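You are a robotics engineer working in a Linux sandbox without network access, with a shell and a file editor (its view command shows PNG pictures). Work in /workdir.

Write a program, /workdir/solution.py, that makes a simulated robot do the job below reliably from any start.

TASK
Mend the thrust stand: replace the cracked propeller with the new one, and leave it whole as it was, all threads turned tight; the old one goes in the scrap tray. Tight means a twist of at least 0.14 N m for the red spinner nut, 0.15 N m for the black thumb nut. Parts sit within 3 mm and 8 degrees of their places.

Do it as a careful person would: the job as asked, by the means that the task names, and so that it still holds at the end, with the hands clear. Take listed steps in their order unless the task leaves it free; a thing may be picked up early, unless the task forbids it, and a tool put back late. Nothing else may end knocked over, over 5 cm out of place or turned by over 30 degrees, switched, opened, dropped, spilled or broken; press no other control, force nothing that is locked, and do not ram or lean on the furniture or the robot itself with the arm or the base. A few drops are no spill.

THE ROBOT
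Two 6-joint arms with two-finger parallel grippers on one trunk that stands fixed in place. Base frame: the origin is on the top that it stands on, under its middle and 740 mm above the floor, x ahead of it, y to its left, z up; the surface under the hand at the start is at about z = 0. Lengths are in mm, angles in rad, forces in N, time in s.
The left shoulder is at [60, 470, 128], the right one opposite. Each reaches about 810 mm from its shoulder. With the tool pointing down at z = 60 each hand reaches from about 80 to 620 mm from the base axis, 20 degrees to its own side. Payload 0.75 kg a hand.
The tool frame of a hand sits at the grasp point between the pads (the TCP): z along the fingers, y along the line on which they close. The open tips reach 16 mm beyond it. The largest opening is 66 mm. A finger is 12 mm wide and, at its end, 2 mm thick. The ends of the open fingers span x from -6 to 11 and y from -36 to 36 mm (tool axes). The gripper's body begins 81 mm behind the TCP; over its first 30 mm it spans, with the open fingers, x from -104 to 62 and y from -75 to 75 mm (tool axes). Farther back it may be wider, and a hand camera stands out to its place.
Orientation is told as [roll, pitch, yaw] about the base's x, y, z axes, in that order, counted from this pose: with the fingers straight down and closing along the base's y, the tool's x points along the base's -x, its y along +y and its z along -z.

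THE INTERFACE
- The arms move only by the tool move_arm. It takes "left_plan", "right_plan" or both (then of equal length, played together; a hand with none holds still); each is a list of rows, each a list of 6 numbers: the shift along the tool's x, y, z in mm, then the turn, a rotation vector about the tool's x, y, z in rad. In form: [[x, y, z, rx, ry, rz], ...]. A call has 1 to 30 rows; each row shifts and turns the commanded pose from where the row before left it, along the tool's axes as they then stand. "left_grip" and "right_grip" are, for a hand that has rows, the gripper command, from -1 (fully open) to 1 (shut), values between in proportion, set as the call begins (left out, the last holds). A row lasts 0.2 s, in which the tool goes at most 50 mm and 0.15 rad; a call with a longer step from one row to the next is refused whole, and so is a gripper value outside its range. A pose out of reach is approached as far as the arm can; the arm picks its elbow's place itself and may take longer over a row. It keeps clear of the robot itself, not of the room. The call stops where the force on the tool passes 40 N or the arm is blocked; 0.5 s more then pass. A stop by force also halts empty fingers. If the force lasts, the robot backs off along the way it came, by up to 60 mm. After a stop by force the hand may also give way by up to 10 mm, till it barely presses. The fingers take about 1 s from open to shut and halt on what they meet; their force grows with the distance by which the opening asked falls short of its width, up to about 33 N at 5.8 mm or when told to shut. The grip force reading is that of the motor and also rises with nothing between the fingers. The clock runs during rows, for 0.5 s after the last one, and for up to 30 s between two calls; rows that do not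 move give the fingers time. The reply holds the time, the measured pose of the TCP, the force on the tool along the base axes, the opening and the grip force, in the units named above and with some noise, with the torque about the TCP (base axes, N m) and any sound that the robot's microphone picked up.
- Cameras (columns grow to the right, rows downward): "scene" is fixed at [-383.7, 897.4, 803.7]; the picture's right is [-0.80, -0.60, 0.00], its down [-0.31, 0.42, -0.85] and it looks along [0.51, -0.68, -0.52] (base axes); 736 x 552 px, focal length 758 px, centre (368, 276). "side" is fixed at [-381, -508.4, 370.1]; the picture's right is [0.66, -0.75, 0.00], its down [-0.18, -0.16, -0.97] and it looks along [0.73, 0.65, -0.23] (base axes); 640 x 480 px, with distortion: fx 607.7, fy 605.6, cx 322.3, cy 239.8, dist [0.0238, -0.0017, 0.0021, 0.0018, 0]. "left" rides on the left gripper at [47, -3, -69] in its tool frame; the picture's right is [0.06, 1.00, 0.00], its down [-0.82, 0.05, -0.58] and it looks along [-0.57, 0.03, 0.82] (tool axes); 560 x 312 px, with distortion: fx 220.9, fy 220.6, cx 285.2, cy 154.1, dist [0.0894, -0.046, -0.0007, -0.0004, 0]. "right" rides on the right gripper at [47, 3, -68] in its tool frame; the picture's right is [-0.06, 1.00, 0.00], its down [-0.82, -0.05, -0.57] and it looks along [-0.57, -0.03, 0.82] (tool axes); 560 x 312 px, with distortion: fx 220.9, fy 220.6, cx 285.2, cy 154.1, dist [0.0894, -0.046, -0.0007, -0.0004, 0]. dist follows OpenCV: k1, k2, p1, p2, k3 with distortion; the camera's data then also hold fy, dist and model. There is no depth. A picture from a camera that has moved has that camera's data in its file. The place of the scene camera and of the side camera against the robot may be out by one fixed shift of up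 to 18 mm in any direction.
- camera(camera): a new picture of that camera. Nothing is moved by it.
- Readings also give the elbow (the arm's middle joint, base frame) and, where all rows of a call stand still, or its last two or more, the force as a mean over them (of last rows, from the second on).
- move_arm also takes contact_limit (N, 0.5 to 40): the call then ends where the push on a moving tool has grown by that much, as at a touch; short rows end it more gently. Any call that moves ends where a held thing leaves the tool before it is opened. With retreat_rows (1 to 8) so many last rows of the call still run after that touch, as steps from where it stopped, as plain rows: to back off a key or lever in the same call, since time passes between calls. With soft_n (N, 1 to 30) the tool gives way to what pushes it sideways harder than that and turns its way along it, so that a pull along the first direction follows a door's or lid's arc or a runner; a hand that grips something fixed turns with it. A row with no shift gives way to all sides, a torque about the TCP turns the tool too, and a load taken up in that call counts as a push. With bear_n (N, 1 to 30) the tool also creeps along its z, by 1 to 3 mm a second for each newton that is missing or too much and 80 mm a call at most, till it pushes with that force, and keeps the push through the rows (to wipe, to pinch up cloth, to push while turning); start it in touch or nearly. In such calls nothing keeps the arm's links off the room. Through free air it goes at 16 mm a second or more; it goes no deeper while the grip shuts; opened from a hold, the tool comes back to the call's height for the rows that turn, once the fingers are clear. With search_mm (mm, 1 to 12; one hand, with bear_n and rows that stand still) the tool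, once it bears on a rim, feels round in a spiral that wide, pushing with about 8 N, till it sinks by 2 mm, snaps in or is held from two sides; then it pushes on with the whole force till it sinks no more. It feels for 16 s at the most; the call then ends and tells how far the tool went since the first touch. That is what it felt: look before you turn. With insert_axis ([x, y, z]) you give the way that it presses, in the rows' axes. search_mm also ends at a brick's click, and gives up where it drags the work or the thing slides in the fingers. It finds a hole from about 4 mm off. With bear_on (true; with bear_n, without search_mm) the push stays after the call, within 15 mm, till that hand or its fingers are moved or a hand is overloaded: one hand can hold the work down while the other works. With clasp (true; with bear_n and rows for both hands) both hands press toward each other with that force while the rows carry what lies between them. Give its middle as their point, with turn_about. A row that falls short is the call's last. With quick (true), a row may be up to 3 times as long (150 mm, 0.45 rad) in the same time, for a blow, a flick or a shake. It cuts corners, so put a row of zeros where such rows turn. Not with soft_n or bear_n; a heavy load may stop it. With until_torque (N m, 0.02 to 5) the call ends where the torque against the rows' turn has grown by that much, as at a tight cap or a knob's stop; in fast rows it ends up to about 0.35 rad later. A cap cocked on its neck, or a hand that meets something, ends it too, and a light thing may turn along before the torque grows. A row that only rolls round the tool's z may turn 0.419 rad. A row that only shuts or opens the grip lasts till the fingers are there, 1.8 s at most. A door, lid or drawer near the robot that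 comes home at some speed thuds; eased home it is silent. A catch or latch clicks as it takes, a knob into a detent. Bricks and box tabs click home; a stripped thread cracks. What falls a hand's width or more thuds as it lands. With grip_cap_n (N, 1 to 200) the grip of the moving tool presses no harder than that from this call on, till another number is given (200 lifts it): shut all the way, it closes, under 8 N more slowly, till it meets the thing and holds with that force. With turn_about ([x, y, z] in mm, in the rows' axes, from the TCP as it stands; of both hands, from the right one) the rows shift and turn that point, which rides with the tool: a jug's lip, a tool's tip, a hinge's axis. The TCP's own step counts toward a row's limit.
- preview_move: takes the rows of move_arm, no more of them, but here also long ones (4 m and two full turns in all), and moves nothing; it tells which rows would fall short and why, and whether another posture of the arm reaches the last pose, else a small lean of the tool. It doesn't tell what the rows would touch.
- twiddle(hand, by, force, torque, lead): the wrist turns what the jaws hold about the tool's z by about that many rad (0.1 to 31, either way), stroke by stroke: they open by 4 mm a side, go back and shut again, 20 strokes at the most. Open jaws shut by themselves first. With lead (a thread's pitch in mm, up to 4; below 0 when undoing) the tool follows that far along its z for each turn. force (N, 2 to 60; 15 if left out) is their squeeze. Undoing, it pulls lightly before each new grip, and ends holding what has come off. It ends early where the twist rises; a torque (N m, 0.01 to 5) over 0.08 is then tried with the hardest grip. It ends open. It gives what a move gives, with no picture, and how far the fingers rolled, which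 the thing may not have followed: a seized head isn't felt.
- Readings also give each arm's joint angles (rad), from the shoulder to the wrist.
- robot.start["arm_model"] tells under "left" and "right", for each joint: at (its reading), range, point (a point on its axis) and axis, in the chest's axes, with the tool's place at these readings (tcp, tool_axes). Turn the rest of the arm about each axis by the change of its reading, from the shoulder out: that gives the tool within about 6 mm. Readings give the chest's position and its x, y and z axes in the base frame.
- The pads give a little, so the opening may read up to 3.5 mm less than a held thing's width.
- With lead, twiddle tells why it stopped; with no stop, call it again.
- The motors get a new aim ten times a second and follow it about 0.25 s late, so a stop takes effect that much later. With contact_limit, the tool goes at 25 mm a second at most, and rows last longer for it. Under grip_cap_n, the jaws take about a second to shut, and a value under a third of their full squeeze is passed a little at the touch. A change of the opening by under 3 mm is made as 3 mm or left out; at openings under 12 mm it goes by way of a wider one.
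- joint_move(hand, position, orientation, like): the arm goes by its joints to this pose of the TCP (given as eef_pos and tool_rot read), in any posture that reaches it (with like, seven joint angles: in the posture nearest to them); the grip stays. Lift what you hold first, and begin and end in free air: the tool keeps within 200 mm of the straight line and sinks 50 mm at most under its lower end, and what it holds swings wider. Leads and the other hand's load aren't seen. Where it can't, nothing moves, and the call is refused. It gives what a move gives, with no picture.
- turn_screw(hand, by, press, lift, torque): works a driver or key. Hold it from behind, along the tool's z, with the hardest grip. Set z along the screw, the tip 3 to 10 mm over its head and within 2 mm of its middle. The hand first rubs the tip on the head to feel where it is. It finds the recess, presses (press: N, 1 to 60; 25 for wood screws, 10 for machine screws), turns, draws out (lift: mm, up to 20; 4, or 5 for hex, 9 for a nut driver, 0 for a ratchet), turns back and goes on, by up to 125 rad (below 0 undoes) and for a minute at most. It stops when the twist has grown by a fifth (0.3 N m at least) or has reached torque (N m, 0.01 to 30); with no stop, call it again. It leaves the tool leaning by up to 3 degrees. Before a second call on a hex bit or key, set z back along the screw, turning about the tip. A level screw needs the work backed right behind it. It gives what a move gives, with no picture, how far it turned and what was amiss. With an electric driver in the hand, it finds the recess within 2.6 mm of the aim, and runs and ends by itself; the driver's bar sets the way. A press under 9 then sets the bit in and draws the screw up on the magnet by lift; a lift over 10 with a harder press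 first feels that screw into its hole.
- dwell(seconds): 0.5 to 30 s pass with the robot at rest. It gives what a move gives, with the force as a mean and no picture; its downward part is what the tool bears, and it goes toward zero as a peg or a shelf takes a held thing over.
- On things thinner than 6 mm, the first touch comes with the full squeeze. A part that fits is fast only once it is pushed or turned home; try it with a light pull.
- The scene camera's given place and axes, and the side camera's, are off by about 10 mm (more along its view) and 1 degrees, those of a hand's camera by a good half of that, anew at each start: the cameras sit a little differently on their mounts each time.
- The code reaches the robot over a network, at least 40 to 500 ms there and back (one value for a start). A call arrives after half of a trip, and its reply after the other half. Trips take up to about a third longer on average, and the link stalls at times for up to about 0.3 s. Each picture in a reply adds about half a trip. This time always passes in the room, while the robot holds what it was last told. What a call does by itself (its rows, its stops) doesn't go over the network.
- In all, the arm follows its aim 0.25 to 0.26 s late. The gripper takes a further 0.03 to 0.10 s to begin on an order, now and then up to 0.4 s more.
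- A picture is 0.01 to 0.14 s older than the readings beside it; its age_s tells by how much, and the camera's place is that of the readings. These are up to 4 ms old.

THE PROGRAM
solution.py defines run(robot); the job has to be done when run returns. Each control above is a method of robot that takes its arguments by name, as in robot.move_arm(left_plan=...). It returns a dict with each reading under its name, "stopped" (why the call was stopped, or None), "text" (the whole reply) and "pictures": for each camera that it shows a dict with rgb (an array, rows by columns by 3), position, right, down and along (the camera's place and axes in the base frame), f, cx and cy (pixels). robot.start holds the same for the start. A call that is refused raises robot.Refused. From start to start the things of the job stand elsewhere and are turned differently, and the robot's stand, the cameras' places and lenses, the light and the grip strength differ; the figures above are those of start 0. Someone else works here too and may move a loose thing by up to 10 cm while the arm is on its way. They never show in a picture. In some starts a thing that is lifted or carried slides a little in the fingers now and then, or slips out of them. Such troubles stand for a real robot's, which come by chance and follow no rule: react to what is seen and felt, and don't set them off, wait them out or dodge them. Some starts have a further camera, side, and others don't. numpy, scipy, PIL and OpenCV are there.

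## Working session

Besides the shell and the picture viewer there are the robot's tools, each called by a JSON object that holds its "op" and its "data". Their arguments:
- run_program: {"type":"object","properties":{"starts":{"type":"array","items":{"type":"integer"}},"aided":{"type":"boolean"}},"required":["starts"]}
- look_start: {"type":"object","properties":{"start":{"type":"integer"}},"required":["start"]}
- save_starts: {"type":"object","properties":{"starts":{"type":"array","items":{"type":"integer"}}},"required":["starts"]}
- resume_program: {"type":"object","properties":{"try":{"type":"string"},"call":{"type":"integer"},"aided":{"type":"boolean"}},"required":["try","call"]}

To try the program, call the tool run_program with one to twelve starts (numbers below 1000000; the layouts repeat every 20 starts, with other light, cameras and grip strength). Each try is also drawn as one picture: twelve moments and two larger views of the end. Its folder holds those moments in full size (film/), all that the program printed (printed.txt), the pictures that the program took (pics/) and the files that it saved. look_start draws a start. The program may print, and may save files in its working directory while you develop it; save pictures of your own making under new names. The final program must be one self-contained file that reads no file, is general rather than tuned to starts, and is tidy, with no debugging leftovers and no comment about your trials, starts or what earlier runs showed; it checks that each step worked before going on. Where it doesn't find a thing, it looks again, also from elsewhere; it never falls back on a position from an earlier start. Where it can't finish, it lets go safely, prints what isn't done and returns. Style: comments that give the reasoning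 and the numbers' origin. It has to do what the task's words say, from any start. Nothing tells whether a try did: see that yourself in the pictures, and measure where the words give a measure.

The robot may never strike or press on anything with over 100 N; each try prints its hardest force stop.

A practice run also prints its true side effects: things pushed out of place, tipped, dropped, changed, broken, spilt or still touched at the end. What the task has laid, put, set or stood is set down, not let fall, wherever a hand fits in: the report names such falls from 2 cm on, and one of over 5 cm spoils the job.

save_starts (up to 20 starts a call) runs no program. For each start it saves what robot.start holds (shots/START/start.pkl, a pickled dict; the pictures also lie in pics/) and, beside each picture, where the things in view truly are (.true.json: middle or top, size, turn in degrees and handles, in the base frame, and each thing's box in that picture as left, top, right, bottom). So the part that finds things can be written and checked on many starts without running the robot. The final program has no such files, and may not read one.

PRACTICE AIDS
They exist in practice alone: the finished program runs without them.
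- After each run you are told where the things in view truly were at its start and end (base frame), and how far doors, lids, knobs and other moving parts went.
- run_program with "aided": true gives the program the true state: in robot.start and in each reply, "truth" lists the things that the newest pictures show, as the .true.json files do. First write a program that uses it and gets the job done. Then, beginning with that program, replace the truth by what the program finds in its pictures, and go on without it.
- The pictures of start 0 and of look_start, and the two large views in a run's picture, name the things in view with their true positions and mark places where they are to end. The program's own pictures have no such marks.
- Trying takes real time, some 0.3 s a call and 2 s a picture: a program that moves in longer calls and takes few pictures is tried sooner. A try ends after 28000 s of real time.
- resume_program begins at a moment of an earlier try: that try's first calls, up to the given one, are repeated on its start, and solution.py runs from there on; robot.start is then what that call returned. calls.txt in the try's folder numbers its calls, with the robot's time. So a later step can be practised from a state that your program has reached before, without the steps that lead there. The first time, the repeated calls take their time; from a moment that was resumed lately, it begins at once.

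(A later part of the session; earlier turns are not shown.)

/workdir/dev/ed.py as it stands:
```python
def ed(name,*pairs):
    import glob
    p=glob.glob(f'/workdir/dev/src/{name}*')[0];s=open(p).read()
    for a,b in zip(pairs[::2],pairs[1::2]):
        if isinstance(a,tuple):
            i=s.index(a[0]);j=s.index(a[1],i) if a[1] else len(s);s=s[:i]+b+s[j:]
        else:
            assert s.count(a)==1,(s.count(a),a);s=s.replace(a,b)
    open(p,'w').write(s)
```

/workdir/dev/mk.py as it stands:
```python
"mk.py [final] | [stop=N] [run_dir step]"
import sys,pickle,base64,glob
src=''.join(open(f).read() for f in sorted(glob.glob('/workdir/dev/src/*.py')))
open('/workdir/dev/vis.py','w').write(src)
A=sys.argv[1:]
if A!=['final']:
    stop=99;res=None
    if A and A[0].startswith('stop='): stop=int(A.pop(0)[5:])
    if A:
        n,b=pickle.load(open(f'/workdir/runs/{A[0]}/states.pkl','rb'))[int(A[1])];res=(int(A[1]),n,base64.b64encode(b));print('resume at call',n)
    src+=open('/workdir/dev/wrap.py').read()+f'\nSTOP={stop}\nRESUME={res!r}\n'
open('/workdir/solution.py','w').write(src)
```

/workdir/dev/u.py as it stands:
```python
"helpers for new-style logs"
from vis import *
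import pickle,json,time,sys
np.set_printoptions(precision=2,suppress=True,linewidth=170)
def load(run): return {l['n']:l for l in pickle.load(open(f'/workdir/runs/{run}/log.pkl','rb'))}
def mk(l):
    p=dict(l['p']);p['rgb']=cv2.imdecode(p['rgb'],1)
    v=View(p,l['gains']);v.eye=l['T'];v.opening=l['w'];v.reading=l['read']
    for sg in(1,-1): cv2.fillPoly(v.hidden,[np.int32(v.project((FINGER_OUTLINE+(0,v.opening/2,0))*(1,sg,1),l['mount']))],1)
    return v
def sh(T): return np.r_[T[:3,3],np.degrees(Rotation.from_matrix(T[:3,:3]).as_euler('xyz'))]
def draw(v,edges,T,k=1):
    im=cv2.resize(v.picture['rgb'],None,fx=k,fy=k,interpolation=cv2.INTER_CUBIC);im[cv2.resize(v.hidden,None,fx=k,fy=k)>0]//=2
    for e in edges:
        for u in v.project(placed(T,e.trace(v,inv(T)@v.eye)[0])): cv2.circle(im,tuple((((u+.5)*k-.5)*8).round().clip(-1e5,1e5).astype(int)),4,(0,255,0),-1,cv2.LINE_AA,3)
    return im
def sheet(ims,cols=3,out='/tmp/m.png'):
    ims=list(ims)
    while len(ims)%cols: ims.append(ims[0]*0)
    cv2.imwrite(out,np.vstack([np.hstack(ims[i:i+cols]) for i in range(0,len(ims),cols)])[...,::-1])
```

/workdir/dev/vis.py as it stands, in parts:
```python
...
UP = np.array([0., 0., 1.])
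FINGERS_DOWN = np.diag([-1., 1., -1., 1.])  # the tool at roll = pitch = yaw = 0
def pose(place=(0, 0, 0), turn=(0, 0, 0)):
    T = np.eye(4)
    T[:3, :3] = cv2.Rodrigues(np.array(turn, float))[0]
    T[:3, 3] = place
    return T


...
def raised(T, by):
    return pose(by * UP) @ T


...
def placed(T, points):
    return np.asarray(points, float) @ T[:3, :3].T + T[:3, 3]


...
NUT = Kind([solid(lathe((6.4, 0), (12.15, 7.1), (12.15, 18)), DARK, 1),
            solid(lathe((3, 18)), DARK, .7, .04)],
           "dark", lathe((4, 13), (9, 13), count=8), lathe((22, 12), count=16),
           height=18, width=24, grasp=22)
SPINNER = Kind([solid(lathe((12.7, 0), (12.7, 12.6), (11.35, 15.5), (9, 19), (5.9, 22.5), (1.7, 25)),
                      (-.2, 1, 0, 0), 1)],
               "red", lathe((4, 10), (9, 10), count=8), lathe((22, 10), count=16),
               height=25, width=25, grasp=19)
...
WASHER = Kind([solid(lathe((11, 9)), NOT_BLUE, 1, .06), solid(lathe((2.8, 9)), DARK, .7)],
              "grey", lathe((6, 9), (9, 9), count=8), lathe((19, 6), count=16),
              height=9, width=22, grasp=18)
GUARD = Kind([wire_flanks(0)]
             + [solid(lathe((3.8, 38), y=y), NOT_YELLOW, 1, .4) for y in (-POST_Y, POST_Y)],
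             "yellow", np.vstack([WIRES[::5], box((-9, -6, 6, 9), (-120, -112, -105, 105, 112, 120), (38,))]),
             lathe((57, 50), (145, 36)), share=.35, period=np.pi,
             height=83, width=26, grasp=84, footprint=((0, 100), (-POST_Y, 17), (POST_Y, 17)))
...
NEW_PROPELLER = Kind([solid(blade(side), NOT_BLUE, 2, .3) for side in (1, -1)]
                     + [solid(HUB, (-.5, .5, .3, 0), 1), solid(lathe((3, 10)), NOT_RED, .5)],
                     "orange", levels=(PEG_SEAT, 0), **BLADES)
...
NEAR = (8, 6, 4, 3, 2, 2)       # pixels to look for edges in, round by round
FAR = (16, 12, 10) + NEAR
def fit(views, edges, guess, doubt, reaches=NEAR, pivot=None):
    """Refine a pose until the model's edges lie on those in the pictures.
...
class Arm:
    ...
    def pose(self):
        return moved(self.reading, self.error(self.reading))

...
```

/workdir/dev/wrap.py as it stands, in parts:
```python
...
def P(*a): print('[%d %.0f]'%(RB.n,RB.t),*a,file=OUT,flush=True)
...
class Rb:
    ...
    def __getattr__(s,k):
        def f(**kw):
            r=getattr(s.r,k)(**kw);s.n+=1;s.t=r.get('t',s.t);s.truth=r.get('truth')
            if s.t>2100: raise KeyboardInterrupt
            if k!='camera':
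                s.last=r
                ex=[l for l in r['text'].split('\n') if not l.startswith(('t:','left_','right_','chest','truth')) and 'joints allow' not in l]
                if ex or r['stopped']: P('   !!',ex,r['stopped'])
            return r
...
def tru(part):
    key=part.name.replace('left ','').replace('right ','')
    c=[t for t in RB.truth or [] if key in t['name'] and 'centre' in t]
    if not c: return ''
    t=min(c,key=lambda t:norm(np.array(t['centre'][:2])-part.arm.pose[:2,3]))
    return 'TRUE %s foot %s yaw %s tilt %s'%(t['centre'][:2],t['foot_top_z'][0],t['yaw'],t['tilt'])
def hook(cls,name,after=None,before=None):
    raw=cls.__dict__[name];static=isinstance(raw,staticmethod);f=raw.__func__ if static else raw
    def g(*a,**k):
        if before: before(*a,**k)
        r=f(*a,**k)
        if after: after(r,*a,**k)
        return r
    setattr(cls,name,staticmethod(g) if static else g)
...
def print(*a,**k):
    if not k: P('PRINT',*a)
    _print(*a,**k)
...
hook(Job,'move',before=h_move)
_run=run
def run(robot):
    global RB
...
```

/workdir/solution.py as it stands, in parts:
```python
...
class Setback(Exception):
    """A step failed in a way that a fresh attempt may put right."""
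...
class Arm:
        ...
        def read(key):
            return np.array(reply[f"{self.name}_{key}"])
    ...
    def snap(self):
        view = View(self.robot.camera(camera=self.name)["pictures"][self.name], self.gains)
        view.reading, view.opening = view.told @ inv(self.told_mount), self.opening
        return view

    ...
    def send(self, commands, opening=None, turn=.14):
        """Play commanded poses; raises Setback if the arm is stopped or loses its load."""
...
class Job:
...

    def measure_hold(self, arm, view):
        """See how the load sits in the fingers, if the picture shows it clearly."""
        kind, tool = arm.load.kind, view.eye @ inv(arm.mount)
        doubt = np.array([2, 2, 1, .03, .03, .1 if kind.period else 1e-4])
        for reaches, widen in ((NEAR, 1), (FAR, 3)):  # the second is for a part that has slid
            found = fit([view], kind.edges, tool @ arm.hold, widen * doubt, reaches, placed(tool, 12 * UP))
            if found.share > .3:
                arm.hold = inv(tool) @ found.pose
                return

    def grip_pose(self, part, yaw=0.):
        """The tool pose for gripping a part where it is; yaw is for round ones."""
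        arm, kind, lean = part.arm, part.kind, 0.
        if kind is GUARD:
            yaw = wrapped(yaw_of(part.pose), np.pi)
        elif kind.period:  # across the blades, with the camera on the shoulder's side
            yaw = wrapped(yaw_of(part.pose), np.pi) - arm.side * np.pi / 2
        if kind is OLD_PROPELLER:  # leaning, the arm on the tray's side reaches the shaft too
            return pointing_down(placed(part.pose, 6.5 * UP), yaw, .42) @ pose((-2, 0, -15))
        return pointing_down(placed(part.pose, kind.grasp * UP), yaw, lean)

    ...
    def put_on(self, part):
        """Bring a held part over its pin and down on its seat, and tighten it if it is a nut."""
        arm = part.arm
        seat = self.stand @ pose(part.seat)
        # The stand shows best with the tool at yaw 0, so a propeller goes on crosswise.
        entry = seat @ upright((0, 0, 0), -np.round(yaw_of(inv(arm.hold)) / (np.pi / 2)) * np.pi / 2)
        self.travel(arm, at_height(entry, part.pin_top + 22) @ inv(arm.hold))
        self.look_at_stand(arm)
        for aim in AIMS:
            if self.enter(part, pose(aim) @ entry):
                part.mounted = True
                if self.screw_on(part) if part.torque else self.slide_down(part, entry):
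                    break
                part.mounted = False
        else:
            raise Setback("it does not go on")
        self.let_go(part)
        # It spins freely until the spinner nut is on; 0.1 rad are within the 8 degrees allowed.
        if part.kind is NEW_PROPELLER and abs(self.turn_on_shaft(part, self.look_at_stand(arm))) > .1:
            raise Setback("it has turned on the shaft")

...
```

```bash
cd /workdir/dev; export OMP_NUM_THREADS=1 OPENBLAS_NUM_THREADS=1; cat > t4.py <<'E'
from u import *
import glob,collections
K={'thumb':NUT,'spinner':SPINNER,'washer':WASHER,'guard':GUARD,'new':NEW_PROPELLER}
def new(v,kind,tool,h):
    rot=(.03,.03,.1 if kind.period else 1e-4);T=tool@h
    def one(T,d,r): return fit([v],kind.edges,T,d+rot,r,placed(tool,12*UP))
    fs=[one(T,(2,2,1),NEAR),one(T,(5,2,.5),FAR)]+[one(raised(T,-d),(.3,.3,5),NEAR) for d in(0,7)]
    f=max(fs,key=lambda f:f.hits)
    return inv(tool)@f.pose if f.share>.25 else h
S=[(0,0,0),(0,0,2),(0,0,4),(0,0,7),(0,0,10),(2,0,0),(-2,0,0),(5,0,0),(-5,0,0)]
R=collections.defaultdict(list)
for d in sorted(glob.glob('../runs/023*/log.pkl'))+['../runs/021_start27/log.pkl']:
    run=d.split('/')[2];L=load(run);last=None
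    for l in open(d.replace('log.pkl','dbg.txt')):
        if ' hold ' in l: last=l
        if 'ENTER' not in l: continue
        n=int(last[1:].split()[0]);p=[float(x) for x in last.split('[')[2].split(']')[0].split()]
        h=pose(p[:3],Rotation.from_euler('xyz',p[3:],degrees=True).as_rotvec())@FINGERS_DOWN
        k=[k for k in K if k in L[n]['load']][0];v=mk(L[n]);tool=v.eye@inv(L[n]['mount'])
        for s in S:
            e=(new(v,K[k],tool,pose(-np.array(s))@h)-h)[:3,3];R[k,s].append(norm(e[:2]))
print(S)
for k in K: print(k[:6].ljust(6),*['| %.1f/%.1f/%.1f'%tuple(np.percentile(R[k,s],[50,85,100])) for s in S])
E
timeout 560 python t4.py
```

```text
[(0, 0, 0), (0, 0, 2), (0, 0, 4), (0, 0, 7), (0, 0, 10), (2, 0, 0), (-2, 0, 0), (5, 0, 0), (-5, 0, 0)]
thumb  | 0.0/0.1/0.2 | 0.0/0.1/0.2 | 0.0/0.1/0.1 | 0.0/0.1/0.1 | 0.1/0.1/0.1 | 0.0/0.1/0.3 | 0.1/0.1/0.2 | 0.1/0.1/0.1 | 0.1/0.1/0.1
spinne | 0.1/0.2/0.2 | 0.1/0.1/0.8 | 0.1/0.1/0.1 | 0.1/0.1/0.1 | 0.1/0.1/0.1 | 0.1/0.1/0.2 | 0.2/0.3/0.3 | 0.1/0.1/0.1 | 0.1/0.5/0.6
washer | 0.1/0.1/0.1 | 0.0/0.0/0.1 | 0.0/0.0/0.1 | 0.0/0.1/0.1 | 0.1/0.1/0.1 | 2.0/2.0/2.0 | 0.1/0.1/0.3 | 0.1/4.9/5.0 | 0.0/0.1/5.0
guard  | 0.0/0.1/0.1 | 0.0/0.1/0.1 | 0.0/0.0/0.1 | 0.0/0.1/0.1 | 0.0/0.1/0.1 | 0.0/0.1/0.1 | 0.0/0.1/0.1 | 0.0/0.1/0.1 | 0.0/0.1/0.1
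new    | 0.1/0.1/0.2 | 0.0/0.1/1.2 | 0.1/0.1/0.1 | 0.1/0.1/0.1 | 0.1/0.2/0.2 | 0.2/0.2/0.3 | 0.1/0.2/0.4 | 0.0/0.1/0.1 | 0.1/0.2/0.6
```

```bash
cd /workdir/dev; export OMP_NUM_THREADS=1 OPENBLAS_NUM_THREADS=1; rm -rf src_v3; cp -r src src_v3; cat > t2.py <<'E'
from ed import ed
ed('e_',
('    def measure_hold','    def grip_pose'),'''    def measure_hold(self, arm, view):
        """See how the load sits in the fingers, if the picture shows it clearly.

        The camera looks down at a slant, so a part that has slid down looks much like
        one that has shifted sideways. Each is fitted by itself, and the sharper fit wins.
        """
        kind, tool = arm.load.kind, view.eye @ inv(arm.mount)

        def fitted(sunk, shift, reaches):
            return fit([view], kind.edges, raised(tool @ arm.hold, -sunk),
                       shift + (.03, .03, .1 if kind.period else 1e-4), reaches, placed(tool, 12 * UP))

        found = max(fitted(0, (2, 2, 1), NEAR), fitted(0, (5, 2, .5), FAR),
                    fitted(0, (.3, .3, 5), NEAR), fitted(7, (.3, .3, 5), NEAR), key=lambda found: found.hits)
        if found.share > .25:
            arm.hold = inv(tool) @ found.pose

''',
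'''        seat = self.stand @ pose(part.seat)
        # The stand shows best''','''        if part.torque and norm(arm.hold[:2, 2]) > .07:  # rolling the wrist would wrench it
            raise Setback("it sits askew in the fingers")
        seat = self.stand @ pose(part.seat)
        # The stand shows best''')
s=open('wrap.py').read()
if 'DROPS' not in s:
    s=s.replace("s.t>2100","s.t>3500").replace("_run=run\n",'''DROPS=False;DR={}
def h_drop(r,a,*g,**k):
    part=a.load
    if not DROPS or not part or part.mounted or k.get('touching') or DR.get('step')==STEP[0]: return
    rng=DR.setdefault('rng',np.random.default_rng(int(RB.start['pictures']['left']['rgb'].sum())));pin=DR.setdefault('pin',rng.random()<.5)
    j=DR['job'];T=a.pose@a.hold;p=placed(inv(j.stand),T[:3,3]);over=norm(p[:2]-part.seat[:2])<5
    if (over and pin and p[2]<part.pin_top+30 and rng.random()<.2) or (not over and not pin and 8<p[2]<75 and rng.random()<.6):
        DR['step']=STEP[0];P('DROP',part.name,p)
        a.send([a.command]*3,part.kind.width+8)
        try: a.send([a.command]*6,0)
        finally: a.snap();P('LANDED',tru(part))
hook(Arm,'go',h_drop)
hook(Job,'move',before=lambda j,*a:DR.__setitem__('job',j))
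_run=run
''')
    open('wrap.py','w').write(s)
E
python t2.py; python mk.py; python -c "import vis"; echo "DROPS=True" >> ../solution.py; tail -3 ../solution.py
```

```text
STOP=99
RESUME=None
DROPS=True
```

{"op": "run_program", "data": {"starts": [100,101,102,103,104,106,107,108,114,117], "aided": true}}

```text
start 100: the program ran to its end; ended at 895 s after 541 calls; force stops 0; side effects: none; picture: runs/024_start100/film.png
truly, at the start (base frame, mm): new propeller middle [265.0, -225.0, 23.0], turned -86.0 degrees; propeller washer middle [265.0, 50.0, 65.0], turned -90.0 degrees; yellow wire guard middle [265.0, 50.0, 77.0], turned -90.0 degrees; red spinner nut middle [265.0, 50.0, 82.0], turned -90.0 degrees; black thumb nut middle [265.0, 162.0, 83.0], turned -90.0 degrees; black thumb nut middle [265.0, -62.0, 83.0], turned -90.0 degrees; cracked propeller middle [265.0, 50.0, 55.0], turned -90.0 degrees; scrap top [273.0, 321.0, 4.0], turned -82.0 degrees; thrust stand leaflet middle [496.0, 178.0, 133.0], turned -95.0 degrees; scrap tray middle [273.0, 321.0, 14.0], turned -82.0 degrees
truly, at the end (base frame, mm): new propeller middle [265.0, 50.0, 55.0], turned -72.0 degrees; propeller washer middle [265.0, 50.0, 65.0], turned -72.0 degrees; yellow wire guard middle [72.0, 204.0, 41.0], turned -92.0 degrees; red spinner nut middle [370.0, 178.0, 11.0], turned 153.0 degrees; black thumb nut middle [178.0, 312.0, 9.0], turned -5.0 degrees; black thumb nut middle [163.0, -100.0, 9.0], turned -115.0 degrees; cracked propeller middle [274.0, 309.0, 9.0], turned -83.0 degrees; scrap top [273.0, 321.0, 4.0], turned -82.0 degrees; scrap tray middle [273.0, 321.0, 14.0], turned -82.0 degrees; bench power supply middle [350.0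, -470.0, 45.0], turned -90.0 degrees; thrust stand leaflet middle [496.0, 178.0, 133.0], turned -95.0 degrees
new propeller: it slipped out of the fingers
spinner nut: it slipped out of the fingers
spinner nut: it slipped out of the fingers
spinner nut: the fingers did not meet it
spinner nut: it is no longer where it was seen
Stopped: the spinner nut is not to be found
Not done: put the spinner nut on; put the guard on; put the left thumb nut on; put the right thumb nut on
end 541 894.7 real 1147

start 101: the program ran to its end; ended at 629 s after 323 calls; force stops 0; side effects: none; picture: runs/024_start101/film.png
truly, at the start (base frame, mm): new propeller middle [315.0, -375.0, 23.0], turned -86.0 degrees; propeller washer middle [315.0, -100.0, 65.0], turned -90.0 degrees; yellow wire guard middle [315.0, -100.0, 77.0], turned -90.0 degrees; red spinner nut middle [315.0, -100.0, 82.0], turned -90.0 degrees; black thumb nut middle [315.0, 12.0, 83.0], turned -90.0 degrees; black thumb nut middle [315.0, -212.0, 83.0], turned -90.0 degrees; cracked propeller middle [315.0, -100.0, 55.0], turned -90.0 degrees; scrap top [229.0, 219.0, 4.0], turned -83.0 degrees; thrust stand leaflet middle [558.0, -150.0, 133.0], turned -94.0 degrees; scrap tray middle [229.0, 219.0, 14.0], turned -83.0 degrees; bench power supply middle [400.0, -620.0, 45.0], turned -90.0 degrees
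truly, at the end (base frame, mm): new propeller middle [315.0, -375.0, 23.0], turned -86.0 degrees; propeller washer middle [315.0, -100.0, 65.0], turned -90.0 degrees; yellow wire guard middle [73.0, -212.0, 41.0], turned -89.0 degrees; red spinner nut middle [315.0, -100.0, 88.0], turned 111.0 degrees; black thumb nut middle [217.0, 49.0, 9.0], turned 0.0 degrees; black thumb nut middle [217.0, -249.0, 9.0], turned -113.0 degrees; cracked propeller middle [315.0, -100.0, 55.0], turned -90.0 degrees; scrap top [229.0, 219.0, 4.0], turned -83.0 degrees; scrap tray middle [229.0, 219.0, 14.0], turned -83.0 degrees; bench power supply middle [400.0, -620.0, 45.0], turned -90.0 degrees; thrust stand leaflet middle [558.0, -150.0, 133.0], turned -94.0 degrees
spinner nut: it slipped out of the fingers
spinner nut: it slipped out of the fingers
Stopped: the spinner nut is not to be found
Not done: take the spinner nut off; take the washer off; put the cracked propeller in the scrap tray; put the new propeller on; put the washer on; put the spinner nut on; put the guard on; put the left thumb nut on; put the right thumb nut on
end 323 629.1 real 854

start 102: the program ran to its end; ended at 516 s after 345 calls; force stops 0; side effects: none; picture: runs/024_start102/film.png
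truly, at the start (base frame, mm): new propeller middle [265.0, -325.0, 23.0], turned -86.0 degrees; propeller washer middle [265.0, -50.0, 65.0], turned -90.0 degrees; yellow wire guard middle [265.0, -50.0, 77.0], turned -90.0 degrees; red spinner nut middle [265.0, -50.0, 82.0], turned -90.0 degrees; black thumb nut middle [265.0, 62.0, 83.0], turned -90.0 degrees; black thumb nut middle [265.0, -162.0, 83.0], turned -90.0 degrees; cracked propeller middle [265.0, -50.0, 55.0], turned -90.0 degrees; scrap top [173.0, 258.0, 4.0], turned -70.0 degrees; scrap tray middle [173.0, 258.0, 14.0], turned -70.0 degrees; thrust stand leaflet middle [576.0, -44.0, 133.0], turned -103.0 degrees
truly, at the end (base frame, mm): new propeller middle [265.0, -325.0, 23.0], turned -86.0 degrees; propeller washer middle [-82.0, 120.0, 5.0], turned 145.0 degrees; yellow wire guard middle [69.0, -220.0, 41.0], turned -92.0 degrees; red spinner nut middle [135.0, -76.0, 13.0], turned -118.0 degrees; black thumb nut middle [159.0, 84.0, 9.0], turned -1.0 degrees; black thumb nut middle [193.0, -297.0, 9.0], turned -116.0 degrees; cracked propeller middle [265.0, -50.0, 55.0], turned -88.0 degrees; scrap top [173.0, 258.0, 4.0], turned -70.0 degrees; scrap tray middle [173.0, 258.0, 14.0], turned -70.0 degrees; bench power supply middle [350.0, -570.0, 45.0], turned -90.0 degrees
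washer: it slipped out of the fingers
washer: the fingers did not meet it
Stopped: the washer is not to be found
Not done: take the washer off; put the cracked propeller in the scrap tray; put the new propeller on; put the washer on; put the spinner nut on; put the guard on; put the left thumb nut on; put the right thumb nut on
end 345 515.8 real 737

start 103: the program ran to its end; ended at 1413 s after 860 calls; force stops 0; side effects: none; picture: runs/024_start103/film.png
truly, at the start (base frame, mm): new propeller middle [265.0, -225.0, 23.0], turned -86.0 degrees; propeller washer middle [265.0, 50.0, 65.0], turned -90.0 degrees; yellow wire guard middle [265.0, 50.0, 77.0], turned -90.0 degrees; red spinner nut middle [265.0, 50.0, 82.0], turned -90.0 degrees; black thumb nut middle [265.0, 162.0, 83.0], turned -90.0 degrees; black thumb nut middle [265.0, -62.0, 83.0], turned -90.0 degrees; cracked propeller middle [265.0, 50.0, 55.0], turned -90.0 degrees; scrap top [171.0, 278.0, 4.0], turned 39.0 degrees; scrap tray middle [171.0, 278.0, 14.0], turned 39.0 degrees; thrust stand leaflet middle [587.0, 156.0, 133.0], turned -96.0 degrees
truly, at the end (base frame, mm): new propeller middle [265.0, 50.0, 55.0], turned -90.0 degrees; propeller washer middle [265.0, 50.0, 65.0], turned -113.0 degrees; yellow wire guard middle [265.0, 51.0, 77.0], turned -90.0 degrees; red spinner nut middle [265.0, 50.0, 82.0], turned -26.0 degrees; black thumb nut middle [265.0, 162.0, 83.0], turned -29.0 degrees; black thumb nut middle [155.0, -101.0, 11.0], turned -92.0 degrees; cracked propeller middle [170.0, 273.0, 9.0], turned -141.0 degrees; scrap top [171.0, 278.0, 4.0], turned 39.0 degrees; scrap tray middle [171.0, 278.0, 14.0], turned 39.0 degrees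; bench power supply middle [350.0, -470.0, 45.0], turned -90.0 degrees; thrust stand leaflet middle [587.0, 156.0, 133.0], turned -96.0 degrees
right thumb nut: it slipped out of the fingers
guard: it slipped out of the fingers
spinner nut: it slipped out of the fingers
cracked propeller: it slipped out of the fingers
new propeller: it slipped out of the fingers
washer: it is no longer where it was seen
washer: it slipped out of the fingers
spinner nut: it slipped out of the fingers
guard: it slipped out of the fingers
left thumb nut: it slipped out of the fingers
right thumb nut: it slipped out of the fingers
Stopped: the right thumb nut is not to be found
Not done: put the right thumb nut on
end 860 1412.4 real 1866

start 104: the program ran to its end; ended at 1157 s after 804 calls; force stops 1, the hardest at 45 N; side effects: none; picture: runs/024_start104/film.png
truly, at the start (base frame, mm): new propeller middle [315.0, -275.0, 23.0], turned -86.0 degrees; propeller washer middle [315.0, 0.0, 65.0], turned -90.0 degrees; yellow wire guard middle [315.0, 0.0, 77.0], turned -90.0 degrees; red spinner nut middle [315.0, 0.0, 82.0], turned -90.0 degrees; black thumb nut middle [315.0, 112.0, 83.0], turned -90.0 degrees; black thumb nut middle [315.0, -112.0, 83.0], turned -90.0 degrees; cracked propeller middle [315.0, 0.0, 55.0], turned -90.0 degrees; scrap top [297.0, 233.0, 4.0], turned -164.0 degrees; scrap tray middle [297.0, 233.0, 14.0], turned -164.0 degrees; thrust stand leaflet middle [578.0, 90.0, 133.0], turned -100.0 degrees
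truly, at the end (base frame, mm): new propeller middle [315.0, 0.0, 55.0], turned 90.0 degrees; propeller washer middle [315.0, -1.0, 65.0], turned -90.0 degrees; yellow wire guard middle [315.0, -1.0, 77.0], turned -90.0 degrees; red spinner nut middle [315.0, 0.0, 82.0], turned -114.0 degrees; black thumb nut middle [315.0, 112.0, 83.0], turned -32.0 degrees; black thumb nut middle [315.0, -112.0, 89.0], turned -48.0 degrees; cracked propeller middle [300.0, 233.0, 9.0], turned 17.0 degrees; scrap top [297.0, 233.0, 4.0], turned -164.0 degrees; scrap tray middle [297.0, 233.0, 14.0], turned -164.0 degrees; bench power supply middle [400.0, -520.0, 45.0], turned -90.0 degrees; thrust stand leaflet middle [578.0, 90.0, 133.0], turned -100.0 degrees
new propeller: it slipped out of the fingers
new propeller: stopped in row 9 (right hand): the force on the tool passed its limit at 45 N (the readings are from after the stop); the commanded pose is now the measured one
new propeller: the fingers did not meet it
new propeller: it does not come up
washer: it slipped out of the fingers
right thumb nut: it slipped out of the fingers
right thumb nut: it slipped out of the fingers
Stopped: the right thumb nut is not to be found
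Not done: put the right thumb nut on
end 804 1156.6 real 1560

start 106: the program ran to its end; ended at 1591 s after 1011 calls; force stops 0; side effects: none; picture: runs/024_start106/film.png
truly, at the start (base frame, mm): new propeller middle [265.0, -375.0, 23.0], turned -86.0 degrees; propeller washer middle [265.0, -100.0, 65.0], turned -90.0 degrees; yellow wire guard middle [265.0, -100.0, 77.0], turned -90.0 degrees; red spinner nut middle [265.0, -100.0, 82.0], turned -90.0 degrees; black thumb nut middle [265.0, 12.0, 83.0], turned -90.0 degrees; black thumb nut middle [265.0, -212.0, 83.0], turned -90.0 degrees; cracked propeller middle [265.0, -100.0, 55.0], turned -90.0 degrees; scrap top [346.0, 206.0, 4.0], turned -123.0 degrees; scrap tray middle [346.0, 206.0, 14.0], turned -123.0 degrees; thrust stand leaflet middle [601.0, -33.0, 133.0], turned -95.0 degrees
truly, at the end (base frame, mm): new propeller middle [265.0, -100.0, 55.0], turned 90.0 degrees; propeller washer middle [265.0, -100.0, 65.0], turned -67.0 degrees; yellow wire guard middle [265.0, -101.0, 77.0], turned -90.0 degrees; red spinner nut middle [265.0, -100.0, 82.0], turned -105.0 degrees; black thumb nut middle [265.0, 12.0, 83.0], turned -33.0 degrees; black thumb nut middle [265.0, -212.0, 83.0], turned -142.0 degrees; cracked propeller middle [341.0, 199.0, 9.0], turned -122.0 degrees; scrap top [346.0, 206.0, 4.0], turned -123.0 degrees; scrap tray middle [346.0, 206.0, 14.0], turned -123.0 degrees; bench power supply middle [350.0, -620.0, 45.0], turned -90.0 degrees
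new propeller: it slipped out of the fingers
new propeller: the fingers did not meet it
new propeller: it does not go on
washer: it slipped out of the fingers
washer: the fingers did not meet it
The propeller is replaced and all three nuts are tight.
end 1011 1590.5 real 2200

start 107: the program ran to its end; ended at 662 s after 441 calls; force stops 0; side effects: none; picture: runs/024_start107/film.png
truly, at the start (base frame, mm): new propeller middle [265.0, -375.0, 23.0], turned -86.0 degrees; propeller washer middle [265.0, -100.0, 65.0], turned -90.0 degrees; yellow wire guard middle [265.0, -100.0, 77.0], turned -90.0 degrees; red spinner nut middle [265.0, -100.0, 82.0], turned -90.0 degrees; black thumb nut middle [265.0, 12.0, 83.0], turned -90.0 degrees; black thumb nut middle [265.0, -212.0, 83.0], turned -90.0 degrees; cracked propeller middle [265.0, -100.0, 55.0], turned -90.0 degrees; scrap top [350.0, 184.0, 4.0], turned -90.0 degrees; scrap tray middle [350.0, 184.0, 14.0], turned -90.0 degrees; thrust stand leaflet middle [598.0, -234.0, 133.0], turned -91.0 degrees
truly, at the end (base frame, mm): new propeller middle [265.0, -375.0, 23.0], turned -86.0 degrees; propeller washer middle [265.0, -100.0, 65.0], turned -90.0 degrees; yellow wire guard middle [74.0, -221.0, 41.0], turned -90.0 degrees; red spinner nut middle [151.0, -136.0, 12.0], turned 87.0 degrees; black thumb nut middle [155.0, 63.0, 9.0], turned 3.0 degrees; black thumb nut middle [149.0, 3.0, 9.0], turned -107.0 degrees; cracked propeller middle [265.0, -100.0, 55.0], turned -90.0 degrees; scrap top [350.0, 184.0, 4.0], turned -90.0 degrees; scrap tray middle [350.0, 184.0, 14.0], turned -90.0 degrees; bench power supply middle [350.0, -620.0, 45.0], turned -90.0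 degrees; thrust stand leaflet middle [598.0, -234.0, 133.0], turned -91.0 degrees
right thumb nut: it slipped out of the fingers
left thumb nut: it slipped out of the fingers
guard: it slipped out of the fingers
guard: it slipped out of the fingers
guard: it slipped out of the fingers
spinner nut: it slipped out of the fingers
spinner nut: it is no longer where it was seen
spinner nut: it is no longer where it was seen
spinner nut: it is no longer where it was seen
spinner nut: it is no longer where it was seen
Stopped: the spinner nut failed 5 times
Not done: take the spinner nut off; take the washer off; put the cracked propeller in the scrap tray; put the new propeller on; put the washer on; put the spinner nut on; put the guard on; put the left thumb nut on; put the right thumb nut on
end 441 661.5 real 923

start 108: the program ran to its end; ended at 1440 s after 987 calls; force stops 0; side effects: cracked propeller was let fall 5 cm into its place; picture: runs/024_start108/film.png
truly, at the start (base frame, mm): new propeller middle [265.0, -325.0, 23.0], turned -86.0 degrees; propeller washer middle [265.0, -50.0, 65.0], turned -90.0 degrees; yellow wire guard middle [265.0, -50.0, 77.0], turned -90.0 degrees; red spinner nut middle [265.0, -50.0, 82.0], turned -90.0 degrees; black thumb nut middle [265.0, 62.0, 83.0], turned -90.0 degrees; black thumb nut middle [265.0, -162.0, 83.0], turned -90.0 degrees; cracked propeller middle [265.0, -50.0, 55.0], turned -90.0 degrees; scrap top [238.0, 256.0, 4.0], turned -54.0 degrees; thrust stand leaflet middle [526.0, 70.0, 133.0], turned -95.0 degrees; scrap tray middle [238.0, 256.0, 14.0], turned -54.0 degrees; bench power supply middle [350.0, -570.0, 45.0], turned -90.0 degrees
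truly, at the end (base frame, mm): new propeller middle [265.0, -50.0, 55.0], turned -91.0 degrees; propeller washer middle [265.0, -50.0, 65.0], turned -90.0 degrees; yellow wire guard middle [266.0, -49.0, 77.0], turned -90.0 degrees; red spinner nut middle [265.0, -50.0, 82.0], turned -110.0 degrees; black thumb nut middle [265.0, 62.0, 83.0], turned -31.0 degrees; black thumb nut middle [265.0, -162.0, 83.0], turned -141.0 degrees; cracked propeller middle [238.0, 255.0, 9.0], turned -54.0 degrees; scrap top [238.0, 256.0, 4.0], turned -54.0 degrees; scrap tray middle [238.0, 256.0, 14.0], turned -54.0 degrees; bench power supply middle [350.0, -570.0, 45.0], turned -90.0 degrees; thrust stand leaflet middle [526.0, 70.0, 133.0], turned -95.0 degrees
right thumb nut: it slipped out of the fingers
left thumb nut: it slipped out of the fingers
guard: it slipped out of the fingers
washer: it slipped out of the fingers
cracked propeller: it slipped out of the fingers
new propeller: it has turned on the shaft
washer: it slipped out of the fingers
spinner nut: it slipped out of the fingers
guard: it slipped out of the fingers
left thumb nut: it slipped out of the fingers
right thumb nut: it slipped out of the fingers
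The propeller is replaced and all three nuts are tight.
end 987 1440.0 real 1995

start 114: the program ran to its end; ended at 1773 s after 1153 calls; force stops 0; side effects: ts prop old was dropped, not set down; cracked propeller was let fall 5 cm into its place; picture: runs/024_start114/film.png
truly, at the start (base frame, mm): new propeller middle [315.0, -375.0, 23.0], turned -86.0 degrees; propeller washer middle [315.0, -100.0, 65.0], turned -90.0 degrees; yellow wire guard middle [315.0, -100.0, 77.0], turned -90.0 degrees; red spinner nut middle [315.0, -100.0, 82.0], turned -90.0 degrees; black thumb nut middle [315.0, 12.0, 83.0], turned -90.0 degrees; black thumb nut middle [315.0, -212.0, 83.0], turned -90.0 degrees; cracked propeller middle [315.0, -100.0, 55.0], turned -90.0 degrees; scrap top [213.0, 219.0, 4.0], turned -101.0 degrees; scrap tray middle [213.0, 219.0, 14.0], turned -101.0 degrees; thrust stand leaflet middle [602.0, -96.0, 133.0], turned -107.0 degrees; bench power supply middle [400.0, -620.0, 45.0], turned -90.0 degrees
truly, at the end (base frame, mm): new propeller middle [315.0, -100.0, 55.0], turned -90.0 degrees; propeller washer middle [315.0, -100.0, 65.0], turned -88.0 degrees; yellow wire guard middle [315.0, -100.0, 77.0], turned -90.0 degrees; red spinner nut middle [315.0, -100.0, 82.0], turned -113.0 degrees; black thumb nut middle [315.0, 12.0, 83.0], turned -28.0 degrees; black thumb nut middle [315.0, -212.0, 83.0], turned -149.0 degrees; cracked propeller middle [210.0, 215.0, 9.0], turned -99.0 degrees; scrap top [208.0, 219.0, 4.0], turned -100.0 degrees; scrap tray middle [208.0, 219.0, 14.0], turned -100.0 degrees; bench power supply middle [400.0, -620.0, 45.0], turned -90.0 degrees
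left thumb nut: it slipped out of the fingers
guard: it slipped out of the fingers
spinner nut: it slipped out of the fingers
washer: it slipped out of the fingers
cracked propeller: it slipped out of the fingers
cracked propeller: the fingers did not meet it
cracked propeller: the fingers did not meet it
new propeller: it does not go on
washer: it slipped out of the fingers
spinner nut: it slipped out of the fingers
guard: it slipped out of the fingers
left thumb nut: it slipped out of the fingers
right thumb nut: it slipped out of the fingers
The propeller is replaced and all three nuts are tight.
end 1153 1772.8 real 2363

start 117: the program ran to its end; ended at 618 s after 409 calls; force stops 0; side effects: none; picture: runs/024_start117/film.png
truly, at the start (base frame, mm): new propeller middle [315.0, -325.0, 23.0], turned -86.0 degrees; propeller washer middle [315.0, -50.0, 65.0], turned -90.0 degrees; yellow wire guard middle [315.0, -50.0, 77.0], turned -90.0 degrees; red spinner nut middle [315.0, -50.0, 82.0], turned -90.0 degrees; black thumb nut middle [315.0, 62.0, 83.0], turned -90.0 degrees; black thumb nut middle [315.0, -162.0, 83.0], turned -90.0 degrees; cracked propeller middle [315.0, -50.0, 55.0], turned -90.0 degrees; scrap top [439.0, 240.0, 4.0], turned -112.0 degrees; thrust stand leaflet middle [574.0, -154.0, 133.0], turned -96.0 degrees; scrap tray middle [439.0, 240.0, 14.0], turned -112.0 degrees; bench power supply middle [400.0, -570.0, 45.0], turned -90.0 degrees
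truly, at the end (base frame, mm): new propeller middle [315.0, -325.0, 23.0], turned -86.0 degrees; propeller washer middle [315.0, -50.0, 65.0], turned -90.0 degrees; yellow wire guard middle [104.0, -198.0, 41.0], turned -89.0 degrees; red spinner nut middle [184.0, -86.0, 12.0], turned 180.0 degrees; black thumb nut middle [209.0, 103.0, 9.0], turned -5.0 degrees; black thumb nut middle [243.0, -233.0, 9.0], turned -109.0 degrees; cracked propeller middle [315.0, -50.0, 55.0], turned -90.0 degrees; scrap top [439.0, 240.0, 4.0], turned -112.0 degrees; scrap tray middle [439.0, 240.0, 14.0], turned -112.0 degrees; bench power supply middle [400.0, -570.0, 45.0], turned -90.0 degrees; thrust stand leaflet middle [574.0, -154.0, 133.0], turned -96.0 degrees
right thumb nut: it slipped out of the fingers
left thumb nut: it slipped out of the fingers
guard: it slipped out of the fingers
spinner nut: it slipped out of the fingers
spinner nut: it is no longer where it was seen
spinner nut: it is no longer where it was seen
spinner nut: it is no longer where it was seen
spinner nut: it is no longer where it was seen
Stopped: the spinner nut failed 5 times
Not done: take the spinner nut off; take the washer off; put the cracked propeller in the scrap tray; put the new propeller on; put the washer on; put the spinner nut on; put the guard on; put the left thumb nut on; put the right thumb nut on
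end 409 618.4 real 854
```

```bash
cd /workdir; ls; ls runs | tail -30; wc -l dev/src/*.py solution.py
```

```text
dev
pics
runs
shots
solution.py
start0
022_start52
022_start53
022_start54
022_start55
022_start56
022_start57
022_start58
022_start59
023_start60
023_start62
023_start63
023_start65
023_start66
023_start67
023_start69
023_start70
023_start71
023_start77
023_start80
023_start83
024_start100
024_start101
024_start102
024_start103
024_start104
024_start106
024_start107
024_start108
024_start114
024_start117
    95 dev/src/a_head.py
   173 dev/src/b_shapes.py
   150 dev/src/c_vision.py
   229 dev/src/d_arm.py
   607 dev/src/e_job.py
  1375 solution.py
  2629 total
```

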